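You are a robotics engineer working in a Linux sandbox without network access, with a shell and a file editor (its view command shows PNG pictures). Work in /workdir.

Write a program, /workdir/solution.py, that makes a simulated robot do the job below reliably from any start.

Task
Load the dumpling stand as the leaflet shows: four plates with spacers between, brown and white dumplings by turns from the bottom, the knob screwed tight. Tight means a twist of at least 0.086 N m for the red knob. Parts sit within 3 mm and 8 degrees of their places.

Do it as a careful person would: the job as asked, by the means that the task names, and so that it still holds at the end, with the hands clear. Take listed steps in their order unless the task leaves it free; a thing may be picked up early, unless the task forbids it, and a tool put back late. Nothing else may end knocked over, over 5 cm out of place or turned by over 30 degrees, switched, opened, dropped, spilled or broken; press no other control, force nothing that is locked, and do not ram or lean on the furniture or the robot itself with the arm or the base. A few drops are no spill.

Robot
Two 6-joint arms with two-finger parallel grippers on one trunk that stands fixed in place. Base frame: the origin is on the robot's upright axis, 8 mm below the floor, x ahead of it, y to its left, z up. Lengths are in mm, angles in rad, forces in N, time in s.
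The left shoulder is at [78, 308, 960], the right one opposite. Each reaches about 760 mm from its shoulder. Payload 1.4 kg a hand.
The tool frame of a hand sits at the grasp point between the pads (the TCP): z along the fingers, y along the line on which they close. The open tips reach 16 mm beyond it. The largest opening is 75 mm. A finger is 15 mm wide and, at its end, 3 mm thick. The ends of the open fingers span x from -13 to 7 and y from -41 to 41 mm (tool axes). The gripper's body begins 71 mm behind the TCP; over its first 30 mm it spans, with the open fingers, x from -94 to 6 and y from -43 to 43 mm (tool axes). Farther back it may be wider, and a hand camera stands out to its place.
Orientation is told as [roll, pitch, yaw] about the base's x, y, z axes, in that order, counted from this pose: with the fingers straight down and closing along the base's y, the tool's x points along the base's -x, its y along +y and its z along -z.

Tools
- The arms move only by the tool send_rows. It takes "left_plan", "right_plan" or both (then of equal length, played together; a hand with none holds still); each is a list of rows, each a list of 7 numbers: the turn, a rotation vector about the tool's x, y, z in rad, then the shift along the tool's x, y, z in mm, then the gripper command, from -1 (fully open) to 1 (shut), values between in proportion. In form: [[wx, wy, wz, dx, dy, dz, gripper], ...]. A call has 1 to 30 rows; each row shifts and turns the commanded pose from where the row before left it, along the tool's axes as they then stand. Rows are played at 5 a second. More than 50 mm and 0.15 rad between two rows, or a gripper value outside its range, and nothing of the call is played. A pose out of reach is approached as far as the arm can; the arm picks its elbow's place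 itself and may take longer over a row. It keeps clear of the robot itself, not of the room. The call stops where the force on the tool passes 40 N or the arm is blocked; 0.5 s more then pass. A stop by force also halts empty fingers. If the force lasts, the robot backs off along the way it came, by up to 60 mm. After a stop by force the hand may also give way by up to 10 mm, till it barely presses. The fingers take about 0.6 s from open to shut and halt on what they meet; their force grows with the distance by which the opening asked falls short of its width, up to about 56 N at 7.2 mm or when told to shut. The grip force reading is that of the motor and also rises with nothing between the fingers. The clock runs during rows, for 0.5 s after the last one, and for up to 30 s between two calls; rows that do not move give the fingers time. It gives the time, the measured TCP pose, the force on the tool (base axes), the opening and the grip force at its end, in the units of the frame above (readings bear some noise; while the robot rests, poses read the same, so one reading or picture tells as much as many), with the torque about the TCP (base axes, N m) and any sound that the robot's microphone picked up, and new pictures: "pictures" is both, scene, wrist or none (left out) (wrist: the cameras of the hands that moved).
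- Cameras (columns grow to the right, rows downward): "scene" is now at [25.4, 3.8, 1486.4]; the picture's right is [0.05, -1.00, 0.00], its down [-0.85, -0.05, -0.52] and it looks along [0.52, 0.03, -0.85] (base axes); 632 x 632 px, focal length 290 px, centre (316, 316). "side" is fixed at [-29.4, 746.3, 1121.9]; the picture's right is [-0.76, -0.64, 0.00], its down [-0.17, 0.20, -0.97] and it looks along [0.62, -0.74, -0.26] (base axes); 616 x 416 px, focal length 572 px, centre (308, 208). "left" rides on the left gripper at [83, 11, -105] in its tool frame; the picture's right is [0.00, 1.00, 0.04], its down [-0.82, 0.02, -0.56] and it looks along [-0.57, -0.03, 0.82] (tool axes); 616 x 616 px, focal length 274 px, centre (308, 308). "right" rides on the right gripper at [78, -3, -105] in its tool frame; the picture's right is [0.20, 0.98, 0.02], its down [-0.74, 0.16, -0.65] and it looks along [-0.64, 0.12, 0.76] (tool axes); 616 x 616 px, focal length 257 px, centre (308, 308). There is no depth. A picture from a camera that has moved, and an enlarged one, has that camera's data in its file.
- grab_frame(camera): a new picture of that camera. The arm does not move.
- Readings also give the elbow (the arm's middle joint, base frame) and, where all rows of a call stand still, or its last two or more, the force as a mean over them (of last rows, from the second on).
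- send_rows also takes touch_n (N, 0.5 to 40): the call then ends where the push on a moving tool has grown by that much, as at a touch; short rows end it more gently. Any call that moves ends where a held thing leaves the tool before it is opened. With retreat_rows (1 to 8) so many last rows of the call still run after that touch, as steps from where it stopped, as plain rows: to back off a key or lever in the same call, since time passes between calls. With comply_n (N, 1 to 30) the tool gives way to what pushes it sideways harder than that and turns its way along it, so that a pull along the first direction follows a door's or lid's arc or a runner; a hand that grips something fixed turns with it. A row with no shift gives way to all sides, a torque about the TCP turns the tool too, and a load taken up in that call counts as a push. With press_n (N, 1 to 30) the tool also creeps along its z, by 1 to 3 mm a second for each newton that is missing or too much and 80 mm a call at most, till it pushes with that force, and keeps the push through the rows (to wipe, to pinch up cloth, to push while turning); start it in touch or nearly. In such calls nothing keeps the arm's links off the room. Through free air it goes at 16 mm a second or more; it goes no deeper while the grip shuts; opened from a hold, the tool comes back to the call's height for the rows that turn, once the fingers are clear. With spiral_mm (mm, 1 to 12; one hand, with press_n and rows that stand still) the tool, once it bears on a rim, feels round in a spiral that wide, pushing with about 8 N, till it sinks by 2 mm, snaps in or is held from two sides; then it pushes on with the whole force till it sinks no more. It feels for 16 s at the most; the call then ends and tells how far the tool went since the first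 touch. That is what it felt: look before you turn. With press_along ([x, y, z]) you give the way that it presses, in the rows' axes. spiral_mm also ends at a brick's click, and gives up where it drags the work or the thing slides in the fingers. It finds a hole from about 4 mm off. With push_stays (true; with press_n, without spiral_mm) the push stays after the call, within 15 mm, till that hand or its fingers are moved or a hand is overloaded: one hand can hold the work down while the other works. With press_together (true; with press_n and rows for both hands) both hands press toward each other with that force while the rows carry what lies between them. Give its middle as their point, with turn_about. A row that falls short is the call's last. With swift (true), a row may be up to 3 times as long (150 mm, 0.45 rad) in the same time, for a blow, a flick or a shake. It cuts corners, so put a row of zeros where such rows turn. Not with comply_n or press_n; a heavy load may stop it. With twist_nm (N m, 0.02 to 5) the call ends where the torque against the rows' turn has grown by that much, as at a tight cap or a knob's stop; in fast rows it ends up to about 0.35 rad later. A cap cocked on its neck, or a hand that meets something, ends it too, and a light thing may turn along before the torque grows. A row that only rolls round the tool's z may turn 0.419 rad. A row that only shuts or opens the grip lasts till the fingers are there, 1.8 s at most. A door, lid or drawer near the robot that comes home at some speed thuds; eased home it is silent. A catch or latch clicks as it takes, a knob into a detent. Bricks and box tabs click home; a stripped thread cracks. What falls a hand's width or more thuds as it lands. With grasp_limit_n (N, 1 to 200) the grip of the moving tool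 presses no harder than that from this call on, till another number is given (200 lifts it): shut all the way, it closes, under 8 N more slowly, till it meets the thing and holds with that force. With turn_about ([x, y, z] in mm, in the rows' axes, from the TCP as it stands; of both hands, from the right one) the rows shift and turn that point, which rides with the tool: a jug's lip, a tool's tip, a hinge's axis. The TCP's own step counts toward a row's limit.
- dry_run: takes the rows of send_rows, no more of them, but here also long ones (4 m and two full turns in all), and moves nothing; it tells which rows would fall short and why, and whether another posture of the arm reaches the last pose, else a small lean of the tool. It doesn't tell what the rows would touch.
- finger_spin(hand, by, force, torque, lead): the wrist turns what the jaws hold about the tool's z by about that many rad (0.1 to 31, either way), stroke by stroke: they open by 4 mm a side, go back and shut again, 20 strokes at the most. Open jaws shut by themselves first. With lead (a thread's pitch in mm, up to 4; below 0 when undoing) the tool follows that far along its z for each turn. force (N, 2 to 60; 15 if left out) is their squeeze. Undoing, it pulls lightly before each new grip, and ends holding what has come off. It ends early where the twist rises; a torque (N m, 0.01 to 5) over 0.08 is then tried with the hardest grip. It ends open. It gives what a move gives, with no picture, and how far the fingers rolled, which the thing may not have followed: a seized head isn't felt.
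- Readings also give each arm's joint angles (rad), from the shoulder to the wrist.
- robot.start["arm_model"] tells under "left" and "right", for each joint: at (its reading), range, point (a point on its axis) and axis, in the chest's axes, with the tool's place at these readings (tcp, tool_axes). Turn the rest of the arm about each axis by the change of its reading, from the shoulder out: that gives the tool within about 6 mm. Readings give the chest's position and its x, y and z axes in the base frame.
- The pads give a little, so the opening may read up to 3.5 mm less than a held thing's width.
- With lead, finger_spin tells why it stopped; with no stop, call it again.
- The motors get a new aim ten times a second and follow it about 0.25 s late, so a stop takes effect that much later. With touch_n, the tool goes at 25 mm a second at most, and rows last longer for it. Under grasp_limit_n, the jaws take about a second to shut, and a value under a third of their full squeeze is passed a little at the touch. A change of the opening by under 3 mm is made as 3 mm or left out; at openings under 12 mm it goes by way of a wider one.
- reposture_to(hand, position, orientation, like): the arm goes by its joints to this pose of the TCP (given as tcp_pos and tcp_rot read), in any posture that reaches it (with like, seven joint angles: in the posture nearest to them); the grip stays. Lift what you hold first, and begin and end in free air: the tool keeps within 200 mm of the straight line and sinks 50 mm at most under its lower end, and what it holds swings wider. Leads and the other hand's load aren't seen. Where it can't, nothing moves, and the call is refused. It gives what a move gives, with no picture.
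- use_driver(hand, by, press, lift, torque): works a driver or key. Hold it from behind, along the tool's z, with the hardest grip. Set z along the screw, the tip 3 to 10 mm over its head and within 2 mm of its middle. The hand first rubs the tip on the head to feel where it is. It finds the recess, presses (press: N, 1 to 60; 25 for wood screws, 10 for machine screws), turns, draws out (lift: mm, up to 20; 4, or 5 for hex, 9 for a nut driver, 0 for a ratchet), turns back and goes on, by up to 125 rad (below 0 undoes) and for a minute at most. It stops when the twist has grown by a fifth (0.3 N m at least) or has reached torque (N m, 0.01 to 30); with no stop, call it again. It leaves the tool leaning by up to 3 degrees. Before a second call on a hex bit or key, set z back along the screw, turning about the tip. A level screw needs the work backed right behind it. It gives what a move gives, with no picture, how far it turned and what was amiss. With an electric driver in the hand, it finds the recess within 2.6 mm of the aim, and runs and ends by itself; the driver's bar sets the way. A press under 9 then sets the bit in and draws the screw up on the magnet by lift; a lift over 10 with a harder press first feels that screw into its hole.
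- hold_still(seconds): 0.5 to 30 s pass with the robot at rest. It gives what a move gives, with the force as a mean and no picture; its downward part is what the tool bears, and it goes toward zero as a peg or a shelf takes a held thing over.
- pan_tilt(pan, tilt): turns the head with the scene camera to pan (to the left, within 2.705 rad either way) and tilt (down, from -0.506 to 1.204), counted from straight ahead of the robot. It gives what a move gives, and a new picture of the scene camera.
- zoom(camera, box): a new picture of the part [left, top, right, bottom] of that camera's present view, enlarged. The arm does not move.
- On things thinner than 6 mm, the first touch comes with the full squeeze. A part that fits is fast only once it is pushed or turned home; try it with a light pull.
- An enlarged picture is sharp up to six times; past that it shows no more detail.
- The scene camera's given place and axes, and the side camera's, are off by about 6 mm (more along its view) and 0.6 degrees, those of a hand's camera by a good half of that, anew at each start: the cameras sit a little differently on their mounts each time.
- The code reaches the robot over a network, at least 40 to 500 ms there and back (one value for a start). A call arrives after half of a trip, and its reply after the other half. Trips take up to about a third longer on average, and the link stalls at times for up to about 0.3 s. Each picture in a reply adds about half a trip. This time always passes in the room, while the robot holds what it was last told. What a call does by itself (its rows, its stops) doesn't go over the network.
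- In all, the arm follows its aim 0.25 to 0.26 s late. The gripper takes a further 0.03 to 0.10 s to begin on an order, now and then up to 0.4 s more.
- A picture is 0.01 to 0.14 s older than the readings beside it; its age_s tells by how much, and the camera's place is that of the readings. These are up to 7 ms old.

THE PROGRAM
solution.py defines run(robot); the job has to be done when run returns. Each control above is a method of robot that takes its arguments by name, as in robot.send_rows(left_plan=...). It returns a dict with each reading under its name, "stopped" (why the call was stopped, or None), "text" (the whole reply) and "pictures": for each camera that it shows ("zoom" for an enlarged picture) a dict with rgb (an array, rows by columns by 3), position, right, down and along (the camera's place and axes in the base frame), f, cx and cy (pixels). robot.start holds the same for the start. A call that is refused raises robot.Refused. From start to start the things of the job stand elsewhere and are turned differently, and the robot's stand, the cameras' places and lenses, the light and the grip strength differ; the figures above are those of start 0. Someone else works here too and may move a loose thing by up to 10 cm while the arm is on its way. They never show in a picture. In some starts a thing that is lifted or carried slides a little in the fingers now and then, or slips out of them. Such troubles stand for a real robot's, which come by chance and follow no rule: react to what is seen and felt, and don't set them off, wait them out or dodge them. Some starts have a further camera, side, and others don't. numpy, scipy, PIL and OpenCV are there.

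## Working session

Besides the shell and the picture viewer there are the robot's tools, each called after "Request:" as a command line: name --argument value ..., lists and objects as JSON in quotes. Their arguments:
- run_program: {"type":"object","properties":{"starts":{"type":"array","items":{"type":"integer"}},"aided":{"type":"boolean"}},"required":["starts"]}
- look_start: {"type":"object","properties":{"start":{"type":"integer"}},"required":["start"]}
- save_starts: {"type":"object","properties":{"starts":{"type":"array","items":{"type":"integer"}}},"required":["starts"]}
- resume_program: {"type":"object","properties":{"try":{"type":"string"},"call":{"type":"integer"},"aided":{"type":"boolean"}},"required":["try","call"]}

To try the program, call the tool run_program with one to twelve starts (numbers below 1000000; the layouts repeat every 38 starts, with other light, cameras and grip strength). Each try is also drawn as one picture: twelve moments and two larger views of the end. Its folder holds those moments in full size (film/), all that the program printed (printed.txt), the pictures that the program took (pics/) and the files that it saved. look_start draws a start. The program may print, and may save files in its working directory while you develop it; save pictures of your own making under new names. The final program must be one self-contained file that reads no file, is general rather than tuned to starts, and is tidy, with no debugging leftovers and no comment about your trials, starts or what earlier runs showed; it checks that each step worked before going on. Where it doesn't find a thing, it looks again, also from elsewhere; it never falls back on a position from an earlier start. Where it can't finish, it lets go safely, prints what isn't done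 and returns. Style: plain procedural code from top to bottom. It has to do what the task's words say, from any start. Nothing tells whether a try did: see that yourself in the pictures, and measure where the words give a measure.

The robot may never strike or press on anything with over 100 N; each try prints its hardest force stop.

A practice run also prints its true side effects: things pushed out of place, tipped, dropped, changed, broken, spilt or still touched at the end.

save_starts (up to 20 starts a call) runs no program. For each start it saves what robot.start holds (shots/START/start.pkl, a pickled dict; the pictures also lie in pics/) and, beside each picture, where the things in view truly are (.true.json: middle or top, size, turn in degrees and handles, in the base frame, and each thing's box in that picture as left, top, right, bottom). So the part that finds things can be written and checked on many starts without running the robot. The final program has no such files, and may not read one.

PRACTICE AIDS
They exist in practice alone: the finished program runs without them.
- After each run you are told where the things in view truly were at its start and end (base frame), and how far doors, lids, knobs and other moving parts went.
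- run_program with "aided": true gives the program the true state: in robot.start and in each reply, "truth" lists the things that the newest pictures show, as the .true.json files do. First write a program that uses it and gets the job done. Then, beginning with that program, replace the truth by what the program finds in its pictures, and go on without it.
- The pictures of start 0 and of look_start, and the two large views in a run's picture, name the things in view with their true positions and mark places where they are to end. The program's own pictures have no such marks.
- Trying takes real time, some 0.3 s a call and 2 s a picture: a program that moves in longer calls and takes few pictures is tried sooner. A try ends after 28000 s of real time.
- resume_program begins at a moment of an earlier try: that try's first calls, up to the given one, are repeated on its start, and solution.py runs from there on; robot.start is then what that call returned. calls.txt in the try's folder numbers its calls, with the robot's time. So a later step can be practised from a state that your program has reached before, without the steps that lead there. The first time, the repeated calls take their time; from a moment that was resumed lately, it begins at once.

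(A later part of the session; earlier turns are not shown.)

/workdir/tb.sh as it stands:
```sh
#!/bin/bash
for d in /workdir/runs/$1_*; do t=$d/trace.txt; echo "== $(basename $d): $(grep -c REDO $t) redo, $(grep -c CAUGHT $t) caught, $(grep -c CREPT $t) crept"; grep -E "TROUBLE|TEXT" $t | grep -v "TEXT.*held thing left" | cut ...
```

Request:
run_program --starts '[115,117,119,121,123,125,127,129,131,133,135,137]' --aided true

```text
start 115: the program ran to its end; ended at 2837 s after 1993 calls; force stops 0; side effects: none; picture: runs/065_start115/film.png
truly, at the start (base frame, mm): stand foot middle [526.0, 123.0, 845.0], turned -94.0 degrees; steamer plate middle [543.0, 274.0, 760.0], turned 68.0 degrees; brown dumpling middle [559.0, -248.0, 770.0], turned 108.0 degrees; brown dumpling middle [514.0, -272.0, 770.0], turned 69.0 degrees; brown dumpling middle [439.0, -274.0, 770.0], turned -62.0 degrees; black spacer middle [411.0, 139.0, 759.0], turned -2.0 degrees; steamer plate middle [549.0, 441.0, 760.0], turned -148.0 degrees; white dumpling middle [568.0, -130.0, 770.0], turned 152.0 degrees; white dumpling middle [496.0, -123.0, 770.0], turned -76.0 degrees; white dumpling middle [442.0, -148.0, 770.0], turned -79.0 degrees; black spacer middle [405.0, 89.0, 759.0], turned 153.0 degrees; steamer plate middle [392.0, 272.0, 760.0], turned -178.0 degrees; brown dumpling middle [561.0, -188.0, 770.0], turned -134.0 degrees; brown dumpling middle [495.0, -196.0, 770.0], turned 145.0 degrees; brown dumpling middle [450.0, -211.0, 770.0], turned -108.0 degrees; black spacer middle [403.0, 28.0, 759.0], turned 63.0 degrees
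truly, at the end (base frame, mm): stand foot middle [529.0, 122.0, 845.0], turned -95.0 degrees; steamer plate middle [529.0, 122.0, 823.0], turned -125.0 degrees; brown dumpling middle [525.0, 82.0, 787.0], turned 143.0 degrees; brown dumpling middle [496.0, 146.0, 879.0], turned 100.0 degrees; brown dumpling middle [564.0, 140.0, 879.0], turned -171.0 degrees; black spacer middle [529.0, 123.0, 800.0], turned -34.0 degrees; steamer plate middle [528.0, 122.0, 915.0], turned -4.0 degrees; white dumpling middle [497.0, 145.0, 833.0], turned 139.0 degrees; white dumpling middle [494.0, 145.0, 924.0], turned -80.0 degrees; white dumpling middle [565.0, 140.0, 833.0], turned 145.0 degrees; black spacer middle [529.0, 123.0, 846.0], turned 157.0 degrees; steamer plate middle [529.0, 122.0, 777.0], turned -5.0 degrees; brown dumpling middle [496.0, 145.0, 787.0], turned -150.0 degrees; brown dumpling middle [525.0, 83.0, 879.0], turned 170.0 degrees; brown dumpling middle [565.0, 138.0, 787.0], turned 138.0 degrees; black spacer middle [529.0, 122.0, 892.0], turned 47.0 degrees

start 117: the program ran to its end; ended at 2137 s after 1639 calls; force stops 0; side effects: none; picture: runs/065_start117/film.png
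truly, at the start (base frame, mm): stand foot middle [574.0, 96.0, 842.0], turned -89.0 degrees; steamer plate middle [621.0, 251.0, 759.0], turned -27.0 degrees; brown dumpling middle [452.0, -69.0, 769.0], turned -175.0 degrees; brown dumpling middle [527.0, -76.0, 769.0], turned 7.0 degrees; brown dumpling middle [572.0, -54.0, 769.0], turned -66.0 degrees; black spacer middle [457.0, 132.0, 758.0], turned -126.0 degrees; steamer plate middle [616.0, 400.0, 759.0], turned 75.0 degrees; white dumpling middle [470.0, -216.0, 769.0], turned -13.0 degrees; white dumpling middle [525.0, -211.0, 769.0], turned 117.0 degrees; white dumpling middle [603.0, -185.0, 769.0], turned 131.0 degrees; black spacer middle [466.0, 69.0, 758.0], turned -91.0 degrees; steamer plate middle [456.0, 242.0, 759.0], turned -168.0 degrees; brown dumpling middle [451.0, -135.0, 769.0], turned 117.0 degrees; brown dumpling middle [534.0, -149.0, 769.0], turned 70.0 degrees; brown dumpling middle [598.0, -135.0, 769.0], turned 171.0 degrees; black spacer middle [457.0, 20.0, 758.0], turned -124.0 degrees
truly, at the end (base frame, mm): stand foot middle [575.0, 103.0, 842.0], turned -104.0 degrees; steamer plate middle [575.0, 103.0, 821.0], turned -134.0 degrees; brown dumpling middle [547.0, 127.0, 786.0], turned 151.0 degrees; brown dumpling middle [568.0, 65.0, 786.0], turned 21.0 degrees; brown dumpling middle [546.0, 129.0, 875.0], turned -108.0 degrees; black spacer middle [576.0, 104.0, 799.0], turned -135.0 degrees; steamer plate middle [575.0, 103.0, 865.0], turned -133.0 degrees; white dumpling middle [612.0, 114.0, 830.0], turned -145.0 degrees; white dumpling middle [547.0, 129.0, 830.0], turned 109.0 degrees; white dumpling middle [567.0, 64.0, 919.0], turned 127.0 degrees; black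 spacer middle [576.0, 103.0, 888.0], turned -176.0 degrees; steamer plate middle [575.0, 103.0, 910.0], turned -10.0 degrees; brown dumpling middle [612.0, 114.0, 875.0], turned -23.0 degrees; brown dumpling middle [613.0, 116.0, 786.0], turned -69.0 degrees; brown dumpling middle [567.0, 66.0, 875.0], turned -131.0 degrees; black spacer middle [576.0, 104.0, 843.0], turned -132.0 degrees

start 119: the program ran to its end; ended at 2508 s after 1611 calls; force stops 0; side effects: none; picture: runs/065_start119/film.png
truly, at the start (base frame, mm): stand foot middle [534.0, 130.0, 845.0], turned -160.0 degrees; steamer plate middle [563.0, 328.0, 765.0], turned -11.0 degrees; brown dumpling middle [598.0, -237.0, 775.0], turned 37.0 degrees; brown dumpling middle [548.0, -256.0, 775.0], turned 43.0 degrees; brown dumpling middle [478.0, -242.0, 775.0], turned 83.0 degrees; black spacer middle [416.0, 182.0, 764.0], turned 36.0 degrees; steamer plate middle [533.0, 469.0, 765.0], turned 174.0 degrees; white dumpling middle [603.0, -97.0, 775.0], turned 151.0 degrees; white dumpling middle [531.0, -94.0, 775.0], turned -60.0 degrees; white dumpling middle [474.0, -104.0, 775.0], turned 131.0 degrees; black spacer middle [442.0, 130.0, 764.0], turned -129.0 degrees; steamer plate middle [400.0, 308.0, 765.0], turned -128.0 degrees; brown dumpling middle [616.0, -177.0, 775.0], turned 174.0 degrees; brown dumpling middle [546.0, -176.0, 775.0], turned -178.0 degrees; brown dumpling middle [464.0, -179.0, 775.0], turned -31.0 degrees; black spacer middle [447.0, 62.0, 764.0], turned -180.0 degrees
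truly, at the end (base frame, mm): stand foot middle [534.0, 134.0, 845.0], turned -170.0 degrees; steamer plate middle [535.0, 134.0, 910.0], turned -119.0 degrees; brown dumpling middle [568.0, 151.0, 876.0], turned -104.0 degrees; brown dumpling middle [503.0, 154.0, 876.0], turned 70.0 degrees; brown dumpling middle [566.0, 152.0, 791.0], turned -22.0 degrees; black spacer middle [535.0, 135.0, 846.0], turned -15.0 degrees; steamer plate middle [534.0, 134.0, 868.0], turned -2.0 degrees; white dumpling middle [567.0, 153.0, 919.0], turned 31.0 degrees; white dumpling middle [502.0, 152.0, 919.0], turned -100.0 degrees; white dumpling middle [567.0, 151.0, 834.0], turned -3.0 degrees; black spacer middle [534.0, 135.0, 803.0], turned -149.0 degrees; steamer plate middle [535.0, 134.0, 782.0], turned 120.0 degrees; brown dumpling middle [532.0, 96.0, 876.0], turned -163.0 degrees; brown dumpling middle [534.0, 96.0, 791.0], turned -135.0 degrees; brown dumpling middle [502.0, 152.0, 791.0], turned -43.0 degrees; black spacer middle [535.0, 134.0, 889.0], turned 146.0 degrees

start 121: the program ran to its end; ended at 2673 s after 1881 calls; force stops 0; side effects: none; picture: runs/065_start121/film.png
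truly, at the start (base frame, mm): stand foot middle [591.0, -19.0, 840.0], turned -97.0 degrees; steamer plate middle [603.0, 211.0, 758.0], turned -111.0 degrees; brown dumpling middle [422.0, -307.0, 768.0], turned 144.0 degrees; brown dumpling middle [424.0, -234.0, 768.0], turned 46.0 degrees; brown dumpling middle [411.0, -179.0, 768.0], turned -20.0 degrees; black spacer middle [434.0, 86.0, 757.0], turned 39.0 degrees; steamer plate middle [586.0, 371.0, 758.0], turned -60.0 degrees; white dumpling middle [526.0, -300.0, 768.0], turned 83.0 degrees; white dumpling middle [546.0, -241.0, 768.0], turned 94.0 degrees; white dumpling middle [534.0, -194.0, 768.0], turned 5.0 degrees; black spacer middle [448.0, 24.0, 757.0], turned 83.0 degrees; steamer plate middle [432.0, 200.0, 758.0], turned 127.0 degrees; brown dumpling middle [474.0, -310.0, 768.0], turned -141.0 degrees; brown dumpling middle [479.0, -228.0, 768.0], turned -147.0 degrees; brown dumpling middle [492.0, -170.0, 768.0], turned 59.0 degrees; black spacer middle [440.0, -40.0, 757.0], turned 143.0 degrees
truly, at the end (base frame, mm): stand foot middle [588.0, -19.0, 840.0], turned -106.0 degrees; steamer plate middle [587.0, -19.0, 819.0], turned 103.0 degrees; brown dumpling middle [563.0, 10.0, 872.0], turned -171.0 degrees; brown dumpling middle [625.0, -11.0, 872.0], turned -98.0 degrees; brown dumpling middle [625.0, -11.0, 784.0], turned -159.0 degrees; black spacer middle [588.0, -19.0, 885.0], turned 0.0 degrees; steamer plate middle [588.0, -18.0, 863.0], turned 102.0 degrees; white dumpling middle [625.0, -11.0, 828.0], turned -51.0 degrees; white dumpling middle [561.0, 6.0, 916.0], turned 88.0 degrees; white dumpling middle [623.0, -9.0, 916.0], turned -73.0 degrees; black spacer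 middle [588.0, -18.0, 841.0], turned 79.0 degrees; steamer plate middle [588.0, -19.0, 775.0], turned -16.0 degrees; brown dumpling middle [577.0, -54.0, 872.0], turned -46.0 degrees; brown dumpling middle [562.0, 8.0, 784.0], turned -145.0 degrees; brown dumpling middle [578.0, -55.0, 784.0], turned 77.0 degrees; black spacer middle [588.0, -18.0, 797.0], turned 115.0 degrees

start 123: the program ran to its end; ended at 2574 s after 1668 calls; force stops 0; side effects: none; picture: runs/065_start123/film.png
truly, at the start (base frame, mm): stand foot middle [538.0, -33.0, 841.0], turned -112.0 degrees; steamer plate middle [598.0, 114.0, 758.0], turned 76.0 degrees; brown dumpling middle [415.0, -216.0, 768.0], turned 82.0 degrees; brown dumpling middle [492.0, -206.0, 768.0], turned -39.0 degrees; brown dumpling middle [554.0, -221.0, 768.0], turned -141.0 degrees; black spacer middle [438.0, 16.0, 757.0], turned -146.0 degrees; steamer plate middle [598.0, 263.0, 758.0], turned -156.0 degrees; white dumpling middle [398.0, -326.0, 768.0], turned -59.0 degrees; white dumpling middle [466.0, -347.0, 768.0], turned -143.0 degrees; white dumpling middle [516.0, -356.0, 768.0], turned -175.0 degrees; black spacer middle [430.0, -52.0, 757.0], turned -152.0 degrees; steamer plate middle [435.0, 128.0, 758.0], turned 119.0 degrees; brown dumpling middle [399.0, -278.0, 768.0], turned 125.0 degrees; brown dumpling middle [475.0, -275.0, 768.0], turned -137.0 degrees; brown dumpling middle [546.0, -283.0, 768.0], turned -9.0 degrees; black spacer middle [427.0, -97.0, 757.0], turned -59.0 degrees
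truly, at the end (base frame, mm): stand foot middle [529.0, -30.0, 841.0], turned -126.0 degrees; steamer plate middle [529.0, -30.0, 864.0], turned -20.0 degrees; brown dumpling middle [518.0, -68.0, 784.0], turned 102.0 degrees; brown dumpling middle [567.0, -21.0, 784.0], turned 178.0 degrees; brown dumpling middle [565.0, -24.0, 873.0], turned 104.0 degrees; black spacer middle [529.0, -29.0, 797.0], turned -175.0 degrees; steamer plate middle [529.0, -30.0, 909.0], turned -17.0 degrees; white dumpling middle [502.0, -1.0, 918.0], turned -54.0 degrees; white dumpling middle [503.0, -1.0, 829.0], turned -130.0 degrees; white dumpling middle [516.0, -66.0, 829.0], turned -139.0 degrees; black spacer middle [530.0, -29.0, 842.0], turned -148.0 degrees; steamer plate middle [529.0, -30.0, 775.0], turned -17.0 degrees; brown dumpling middle [515.0, -66.0, 873.0], turned -170.0 degrees; brown dumpling middle [503.0, -2.0, 784.0], turned -152.0 degrees; brown dumpling middle [504.0, -1.0, 873.0], turned -36.0 degrees; black spacer middle [529.0, -29.0, 886.0], turned -89.0 degrees

start 125: the program ran to its end; ended at 2560 s after 1720 calls; force stops 0; side effects: none; picture: runs/065_start125/film.png
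truly, at the start (base frame, mm): stand foot middle [539.0, -97.0, 836.0], turned -98.0 degrees; steamer plate middle [543.0, 88.0, 754.0], turned 48.0 degrees; brown dumpling middle [479.0, -413.0, 765.0], turned -31.0 degrees; brown dumpling middle [418.0, -396.0, 765.0], turned -117.0 degrees; brown dumpling middle [356.0, -407.0, 765.0], turned 65.0 degrees; black spacer middle [380.0, -20.0, 753.0], turned 141.0 degrees; steamer plate middle [548.0, 253.0, 754.0], turned -119.0 degrees; white dumpling middle [513.0, -299.0, 765.0], turned 121.0 degrees; white dumpling middle [443.0, -295.0, 765.0], turned 36.0 degrees; white dumpling middle [363.0, -272.0, 765.0], turned 89.0 degrees; black spacer middle [370.0, -67.0, 753.0], turned 131.0 degrees; steamer plate middle [395.0, 99.0, 754.0], turned 104.0 degrees; brown dumpling middle [494.0, -369.0, 765.0], turned -155.0 degrees; brown dumpling middle [439.0, -349.0, 765.0], turned -138.0 degrees; brown dumpling middle [384.0, -335.0, 765.0], turned 64.0 degrees; black spacer middle [372.0, -120.0, 753.0], turned -107.0 degrees
truly, at the end (base frame, mm): stand foot middle [540.0, -91.0, 836.0], turned -103.0 degrees; steamer plate middle [540.0, -91.0, 815.0], turned -132.0 degrees; brown dumpling middle [513.0, -65.0, 868.0], turned -56.0 degrees; brown dumpling middle [513.0, -67.0, 780.0], turned -132.0 degrees; brown dumpling middle [576.0, -81.0, 780.0], turned -26.0 degrees; black spacer middle [540.0, -91.0, 793.0], turned 104.0 degrees; steamer plate middle [540.0, -91.0, 859.0], turned 107.0 degrees; white dumpling middle [576.0, -80.0, 912.0], turned -12.0 degrees; white dumpling middle [578.0, -81.0, 824.0], turned -72.0 degrees; white dumpling middle [533.0, -129.0, 912.0], turned 160.0 degrees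; black spacer middle [541.0, -91.0, 837.0], turned 131.0 degrees; steamer plate middle [540.0, -92.0, 771.0], turned -12.0 degrees; brown dumpling middle [533.0, -129.0, 868.0], turned -117.0 degrees; brown dumpling middle [533.0, -129.0, 780.0], turned -107.0 degrees; brown dumpling middle [575.0, -78.0, 868.0], turned -59.0 degrees; black spacer middle [540.0, -92.0, 881.0], turned -152.0 degrees

start 127: the program ran to its end; ended at 2467 s after 1542 calls; force stops 0; side effects: none; picture: runs/065_start127/film.png
truly, at the start (base frame, mm): stand foot middle [565.0, -111.0, 843.0], turned -9.0 degrees; steamer plate middle [630.0, 83.0, 760.0], turned 122.0 degrees; brown dumpling middle [554.0, -428.0, 771.0], turned -126.0 degrees; brown dumpling middle [491.0, -422.0, 771.0], turned -16.0 degrees; brown dumpling middle [431.0, -437.0, 771.0], turned -147.0 degrees; black spacer middle [475.0, -42.0, 759.0], turned -178.0 degrees; steamer plate middle [663.0, 227.0, 760.0], turned 122.0 degrees; white dumpling middle [563.0, -304.0, 771.0], turned -29.0 degrees; white dumpling middle [497.0, -304.0, 771.0], turned -124.0 degrees; white dumpling middle [419.0, -303.0, 771.0], turned 17.0 degrees; black spacer middle [467.0, -74.0, 759.0], turned 134.0 degrees; steamer plate middle [471.0, 86.0, 760.0], turned -12.0 degrees; brown dumpling middle [554.0, -364.0, 771.0], turned 136.0 degrees; brown dumpling middle [495.0, -361.0, 771.0], turned 26.0 degrees; brown dumpling middle [431.0, -349.0, 771.0], turned 160.0 degrees; black spacer middle [454.0, -134.0, 759.0], turned -58.0 degrees
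truly, at the end (base frame, mm): stand foot middle [563.0, -111.0, 843.0], turned -15.0 degrees; steamer plate middle [563.0, -110.0, 912.0], turned -19.0 degrees; brown dumpling middle [554.0, -146.0, 787.0], turned -54.0 degrees; brown dumpling middle [540.0, -81.0, 787.0], turned 1.0 degrees; brown dumpling middle [600.0, -103.0, 787.0], turned 108.0 degrees; black spacer middle [564.0, -110.0, 800.0], turned 37.0 degrees; steamer plate middle [563.0, -111.0, 867.0], turned -20.0 degrees; white dumpling middle [537.0, -83.0, 921.0], turned -31.0 degrees; white dumpling middle [538.0, -82.0, 832.0], turned -118.0 degrees; white dumpling middle [601.0, -102.0, 921.0], turned -102.0 degrees; black spacer middle [564.0, -110.0, 845.0], turned 100.0 degrees; steamer plate middle [564.0, -111.0, 778.0], turned -137.0 degrees; brown dumpling middle [538.0, -81.0, 877.0], turned 118.0 degrees; brown dumpling middle [601.0, -104.0, 877.0], turned -87.0 degrees; brown dumpling middle [551.0, -147.0, 877.0], turned -113.0 degrees; black spacer middle [564.0, -110.0, 890.0], turned -38.0 degrees
Not sure: a brown dumpling may be out of its place.

start 129: the program ran to its end; ended at 2218 s after 1600 calls; force stops 0; side effects: none; picture: runs/065_start129/film.png
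truly, at the start (base frame, mm): stand foot middle [594.0, -73.0, 846.0], turned 86.0 degrees; steamer plate middle [620.0, 110.0, 765.0], turned -101.0 degrees; brown dumpling middle [638.0, -412.0, 776.0], turned -132.0 degrees; brown dumpling middle [572.0, -405.0, 776.0], turned -171.0 degrees; brown dumpling middle [514.0, -425.0, 776.0], turned -148.0 degrees; black spacer middle [473.0, -22.0, 764.0], turned 22.0 degrees; steamer plate middle [594.0, 281.0, 765.0], turned -157.0 degrees; white dumpling middle [634.0, -277.0, 776.0], turned -130.0 degrees; white dumpling middle [574.0, -282.0, 776.0], turned -109.0 degrees; white dumpling middle [507.0, -286.0, 776.0], turned 101.0 degrees; black spacer middle [493.0, -79.0, 764.0], turned -67.0 degrees; steamer plate middle [466.0, 114.0, 765.0], turned -71.0 degrees; brown dumpling middle [620.0, -346.0, 776.0], turned -22.0 degrees; brown dumpling middle [573.0, -340.0, 776.0], turned -86.0 degrees; brown dumpling middle [505.0, -339.0, 776.0], turned -112.0 degrees; black spacer middle [493.0, -130.0, 764.0], turned 1.0 degrees
truly, at the end (base frame, mm): stand foot middle [586.0, -54.0, 846.0], turned 50.0 degrees; steamer plate middle [586.0, -54.0, 869.0], turned 73.0 degrees; brown dumpling middle [578.0, -17.0, 878.0], turned -133.0 degrees; brown dumpling middle [621.0, -64.0, 878.0], turned 50.0 degrees; brown dumpling middle [560.0, -82.0, 791.0], turned -129.0 degrees; black spacer middle [587.0, -54.0, 847.0], turned -21.0 degrees; steamer plate middle [586.0, -55.0, 912.0], turned 76.0 degrees; white dumpling middle [576.0, -19.0, 921.0], turned -164.0 degrees; white dumpling middle [622.0, -64.0, 835.0], turned 93.0 degrees; white dumpling middle [559.0, -80.0, 921.0], turned 95.0 degrees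; black spacer middle [587.0, -54.0, 804.0], turned -110.0 degrees; steamer plate middle [586.0, -54.0, 826.0], turned 75.0 degrees; brown dumpling middle [558.0, -79.0, 878.0], turned -5.0 degrees; brown dumpling middle [622.0, -64.0, 791.0], turned 124.0 degrees; brown dumpling middle [576.0, -18.0, 791.0], turned -156.0 degrees; black spacer middle [587.0, -54.0, 890.0], turned -58.0 degrees

start 131: the program ran to its end; ended at 2617 s after 1638 calls; force stops 0; side effects: none; picture: runs/065_start131/film.png
truly, at the start (base frame, mm): stand foot middle [445.0, -35.0, 851.0], turned -97.0 degrees; steamer plate middle [531.0, 143.0, 767.0], turned -17.0 degrees; brown dumpling middle [420.0, -389.0, 777.0], turned 137.0 degrees; brown dumpling middle [353.0, -378.0, 777.0], turned 32.0 degrees; brown dumpling middle [272.0, -356.0, 777.0], turned 129.0 degrees; black spacer middle [360.0, 76.0, 766.0], turned -171.0 degrees; steamer plate middle [569.0, 316.0, 767.0], turned 18.0 degrees; white dumpling middle [447.0, -234.0, 777.0], turned 12.0 degrees; white dumpling middle [389.0, -231.0, 777.0], turned -149.0 degrees; white dumpling middle [310.0, -231.0, 777.0], turned 145.0 degrees; black spacer middle [342.0, 0.0, 766.0], turned -32.0 degrees; steamer plate middle [384.0, 174.0, 767.0], turned 160.0 degrees; brown dumpling middle [451.0, -318.0, 777.0], turned -95.0 degrees; brown dumpling middle [352.0, -296.0, 777.0], turned -74.0 degrees; brown dumpling middle [301.0, -293.0, 777.0], turned 147.0 degrees; black spacer middle [340.0, -60.0, 766.0], turned 19.0 degrees
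truly, at the end (base frame, mm): stand foot middle [442.0, -33.0, 851.0], turned -105.0 degrees; steamer plate middle [441.0, -33.0, 830.0], turned -125.0 degrees; brown dumpling middle [476.0, -15.0, 794.0], turned 20.0 degrees; brown dumpling middle [410.0, -12.0, 794.0], turned 98.0 degrees; brown dumpling middle [439.0, -72.0, 884.0], turned -77.0 degrees; black spacer middle [442.0, -33.0, 852.0], turned 148.0 degrees; steamer plate middle [441.0, -33.0, 920.0], turned -125.0 degrees; white dumpling middle [436.0, -73.0, 839.0], turned 1.0 degrees; white dumpling middle [409.0, -10.0, 839.0], turned -121.0 degrees; white dumpling middle [439.0, -74.0, 930.0], turned 103.0 degrees; black spacer middle [442.0, -32.0, 807.0], turned -51.0 degrees; steamer plate middle [442.0, -34.0, 785.0], turned -3.0 degrees; brown dumpling middle [440.0, -73.0, 794.0], turned -1.0 degrees; brown dumpling middle [477.0, -16.0, 884.0], turned 110.0 degrees; brown dumpling middle [410.0, -12.0, 884.0], turned 81.0 degrees; black spacer middle [442.0, -32.0, 898.0], turned -6.0 degrees
Stopped, as no further white dumpling is to be seen. Not done: white dumpling.

start 133: the program ran to its end; ended at 3233 s after 1779 calls; force stops 0; side effects: none; picture: runs/065_start133/film.png
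truly, at the start (base frame, mm): stand foot middle [512.0, 56.0, 830.0], turned -69.0 degrees; steamer plate middle [492.0, 257.0, 750.0], turned -9.0 degrees; brown dumpling middle [422.0, -88.0, 760.0], turned 103.0 degrees; brown dumpling middle [504.0, -75.0, 760.0], turned -60.0 degrees; brown dumpling middle [554.0, -58.0, 760.0], turned -113.0 degrees; black spacer middle [367.0, 84.0, 749.0], turned 61.0 degrees; steamer plate middle [460.0, 402.0, 750.0], turned -121.0 degrees; white dumpling middle [442.0, -221.0, 760.0], turned 40.0 degrees; white dumpling middle [506.0, -219.0, 760.0], turned 15.0 degrees; white dumpling middle [583.0, -197.0, 760.0], turned -168.0 degrees; black spacer middle [388.0, 49.0, 749.0], turned 69.0 degrees; steamer plate middle [347.0, 214.0, 750.0], turned 41.0 degrees; brown dumpling middle [447.0, -147.0, 760.0], turned -156.0 degrees; brown dumpling middle [496.0, -149.0, 760.0], turned 14.0 degrees; brown dumpling middle [565.0, -130.0, 760.0], turned 131.0 degrees; black spacer middle [413.0, -8.0, 749.0], turned -65.0 degrees
truly, at the end (base frame, mm): stand foot middle [517.0, 67.0, 830.0], turned -95.0 degrees; steamer plate middle [517.0, 68.0, 809.0], turned -141.0 degrees; brown dumpling middle [554.0, 72.0, 861.0], turned -54.0 degrees; brown dumpling middle [494.0, 97.0, 861.0], turned -84.0 degrees; brown dumpling middle [506.0, 32.0, 775.0], turned -110.0 degrees; black spacer middle [517.0, 67.0, 831.0], turned 13.0 degrees; steamer plate middle [517.0, 67.0, 767.0], turned 101.0 degrees; white dumpling middle [554.0, 74.0, 818.0], turned -96.0 degrees; white dumpling middle [504.0, 33.0, 818.0], turned 33.0 degrees; white dumpling middle [505.0, 33.0, 904.0], turned -146.0 degrees; black spacer middle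 [517.0, 68.0, 788.0], turned 61.0 degrees; steamer plate middle [516.0, 67.0, 895.0], turned -16.0 degrees; brown dumpling middle [554.0, 74.0, 775.0], turned 51.0 degrees; brown dumpling middle [492.0, 95.0, 775.0], turned -17.0 degrees; brown dumpling middle [502.0, 33.0, 861.0], turned 128.0 degrees; black spacer middle [517.0, 67.0, 874.0], turned -73.0 degrees

start 135: the program ran to its end; ended at 2225 s after 1662 calls; force stops 0; side effects: none; picture: runs/065_start135/film.png
truly, at the start (base frame, mm): stand foot middle [515.0, -97.0, 840.0], turned -101.0 degrees; steamer plate middle [589.0, 66.0, 761.0], turned 20.0 degrees; brown dumpling middle [430.0, -431.0, 771.0], turned 120.0 degrees; brown dumpling middle [372.0, -405.0, 771.0], turned 10.0 degrees; brown dumpling middle [308.0, -367.0, 771.0], turned -47.0 degrees; black spacer middle [414.0, -28.0, 760.0], turned -137.0 degrees; steamer plate middle [619.0, 209.0, 761.0], turned -65.0 degrees; white dumpling middle [467.0, -297.0, 771.0], turned 106.0 degrees; white dumpling middle [410.0, -288.0, 771.0], turned 149.0 degrees; white dumpling middle [369.0, -263.0, 771.0], turned 108.0 degrees; black spacer middle [398.0, -82.0, 760.0], turned -48.0 degrees; steamer plate middle [436.0, 83.0, 761.0], turned -111.0 degrees; brown dumpling middle [434.0, -362.0, 771.0], turned 176.0 degrees; brown dumpling middle [392.0, -331.0, 771.0], turned -88.0 degrees; brown dumpling middle [324.0, -319.0, 771.0], turned 160.0 degrees; black spacer middle [401.0, -126.0, 760.0], turned -106.0 degrees
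truly, at the end (base frame, mm): stand foot middle [513.0, -93.0, 840.0], turned -116.0 degrees; steamer plate middle [513.0, -93.0, 820.0], turned -147.0 degrees; brown dumpling middle [549.0, -89.0, 786.0], turned -27.0 degrees; brown dumpling middle [492.0, -63.0, 786.0], turned 31.0 degrees; brown dumpling middle [496.0, -126.0, 872.0], turned 42.0 degrees; black spacer middle [513.0, -92.0, 799.0], turned -157.0 degrees; steamer plate middle [513.0, -93.0, 906.0], turned 93.0 degrees; white dumpling middle [495.0, -126.0, 915.0], turned 109.0 degrees; white dumpling middle [491.0, -62.0, 915.0], turned 139.0 degrees; white dumpling middle [495.0, -125.0, 829.0], turned 166.0 degrees; black spacer middle [513.0, -93.0, 842.0], turned -110.0 degrees; steamer plate middle [512.0, -93.0, 777.0], turned 94.0 degrees; brown dumpling middle [496.0, -126.0, 786.0], turned -119.0 degrees; brown dumpling middle [550.0, -89.0, 872.0], turned 95.0 degrees; brown dumpling middle [493.0, -62.0, 872.0], turned -160.0 degrees; black spacer middle [513.0, -93.0, 885.0], turned -146.0 degrees

start 137: the program ran to its end; ended at 2809 s after 1861 calls; force stops 0; side effects: stand dumpling broken; stand dumpling broken; picture: runs/065_start137/film.png
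truly, at the start (base frame, mm): stand foot middle [524.0, -77.0, 846.0], turned -108.0 degrees; steamer plate middle [595.0, 115.0, 763.0], turned -117.0 degrees; brown dumpling middle [553.0, -413.0, 774.0], turned 178.0 degrees; brown dumpling middle [498.0, -404.0, 774.0], turned 60.0 degrees; brown dumpling middle [445.0, -407.0, 774.0], turned -17.0 degrees; black spacer middle [436.0, -1.0, 762.0], turned -119.0 degrees; steamer plate middle [598.0, 283.0, 763.0], turned 117.0 degrees; white dumpling middle [559.0, -299.0, 774.0], turned -86.0 degrees; white dumpling middle [498.0, -291.0, 774.0], turned 80.0 degrees; white dumpling middle [439.0, -296.0, 774.0], turned 45.0 degrees; black spacer middle [437.0, -67.0, 762.0], turned 67.0 degrees; steamer plate middle [440.0, 132.0, 763.0], turned 153.0 degrees; brown dumpling middle [567.0, -351.0, 774.0], turned -20.0 degrees; brown dumpling middle [493.0, -356.0, 774.0], turned 145.0 degrees; brown dumpling middle [426.0, -350.0, 774.0], turned 164.0 degrees; black spacer middle [431.0, -124.0, 762.0], turned -128.0 degrees
truly, at the end (base frame, mm): stand foot middle [523.0, -81.0, 846.0], turned -122.0 degrees; steamer plate middle [523.0, -81.0, 825.0], turned 98.0 degrees; brown dumpling middle [510.0, -118.0, 790.0], turned -100.0 degrees; brown dumpling middle [509.0, -116.0, 879.0], turned 98.0 degrees; brown dumpling middle [498.0, -51.0, 790.0], turned -25.0 degrees; black spacer middle [524.0, -80.0, 847.0], turned -135.0 degrees; steamer plate middle [523.0, -80.0, 870.0], turned -21.0 degrees; white dumpling middle [512.0, -118.0, 923.0], turned -57.0 degrees; white dumpling middle [500.0, -50.0, 834.0], turned 74.0 degrees; white dumpling middle [560.0, -70.0, 923.0], turned -70.0 degrees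; black spacer middle [523.0, -80.0, 803.0], turned 65.0 degrees; steamer plate middle [523.0, -81.0, 780.0], turned -19.0 degrees; brown dumpling middle [561.0, -74.0, 879.0], turned -165.0 degrees; brown dumpling middle [498.0, -50.0, 879.0], turned 175.0 degrees; brown dumpling middle [561.0, -74.0, 790.0], turned 22.0 degrees; black spacer middle [523.0, -81.0, 892.0], turned -149.0 degrees
```

```bash
cd /workdir && ./tb.sh 065 | cut -c1-200 | head -80; wc -l src/*.py
```

```text
== 065_start115: 2 redo, 0 caught, 0 crept
[71 144s] NOTE TROUBLE the dumpling does not lie as it seemed to 
[534 736s] NOTE TROUBLE the held plate or the stand is not where it should be 
[553 768s] NOTE TROUBLE the held plate or the stand is not where it should be 
[572 802s] NOTE TROUBLE the held plate or the stand is not where it should be 
[881 1200s] NOTE TROUBLE something has been moved 
[937 1294s] NOTE TROUBLE something has been moved 
[964 1343s] NOTE TROUBLE the left arm was stopped: stopped in row 6 (left hand): the held thing left the tool;
[1239 1738s] NOTE TROUBLE the dumpling does not lie as it seemed to 
== 065_start117: 1 redo, 0 caught, 0 crept
== 065_start119: 0 redo, 1 caught, 0 crept
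[293 473s] NOTE TROUBLE something has been moved 
== 065_start121: 1 redo, 0 caught, 0 crept
== 065_start123: 1 redo, 0 caught, 0 crept
== 065_start125: 0 redo, 0 caught, 0 crept
== 065_start127: 0 redo, 0 caught, 0 crept
== 065_start129: 0 redo, 1 caught, 0 crept
== 065_start131: 0 redo, 0 caught, 0 crept
[1457 2218s] NOTE TROUBLE the dumpling does not lie as it seemed to 
[1514 2312s] NOTE TROUBLE the fingers did not get hold of the dumpling 
[1532 2351s] NOTE TROUBLE the dumpling does not lie as it seemed to 
[1550 2390s] NOTE TROUBLE the dumpling does not lie as it seemed to 
[1570 2430s] NOTE TROUBLE the dumpling does not lie as it seemed to 
[1584 2465s] NOTE TROUBLE no dumpling can be reached 
[1611 2547s] NOTE TROUBLE no further white dumpling is to be seen 
[1636 2615s] NOTE TROUBLE no further white dumpling is to be seen 
== 065_start133: 1 redo, 0 caught, 0 crept
[502 930s] NOTE TROUBLE the dumpling is not where it was 
== 065_start135: 0 redo, 0 caught, 0 crept
== 065_start137: 1 redo, 0 caught, 0 crept
  219 src/1_geometry.py
  183 src/2_model.py
  381 src/3_vision.py
  230 src/4_motion.py
  956 src/5_task.py
   61 src/9_dev.py
 2030 total
```

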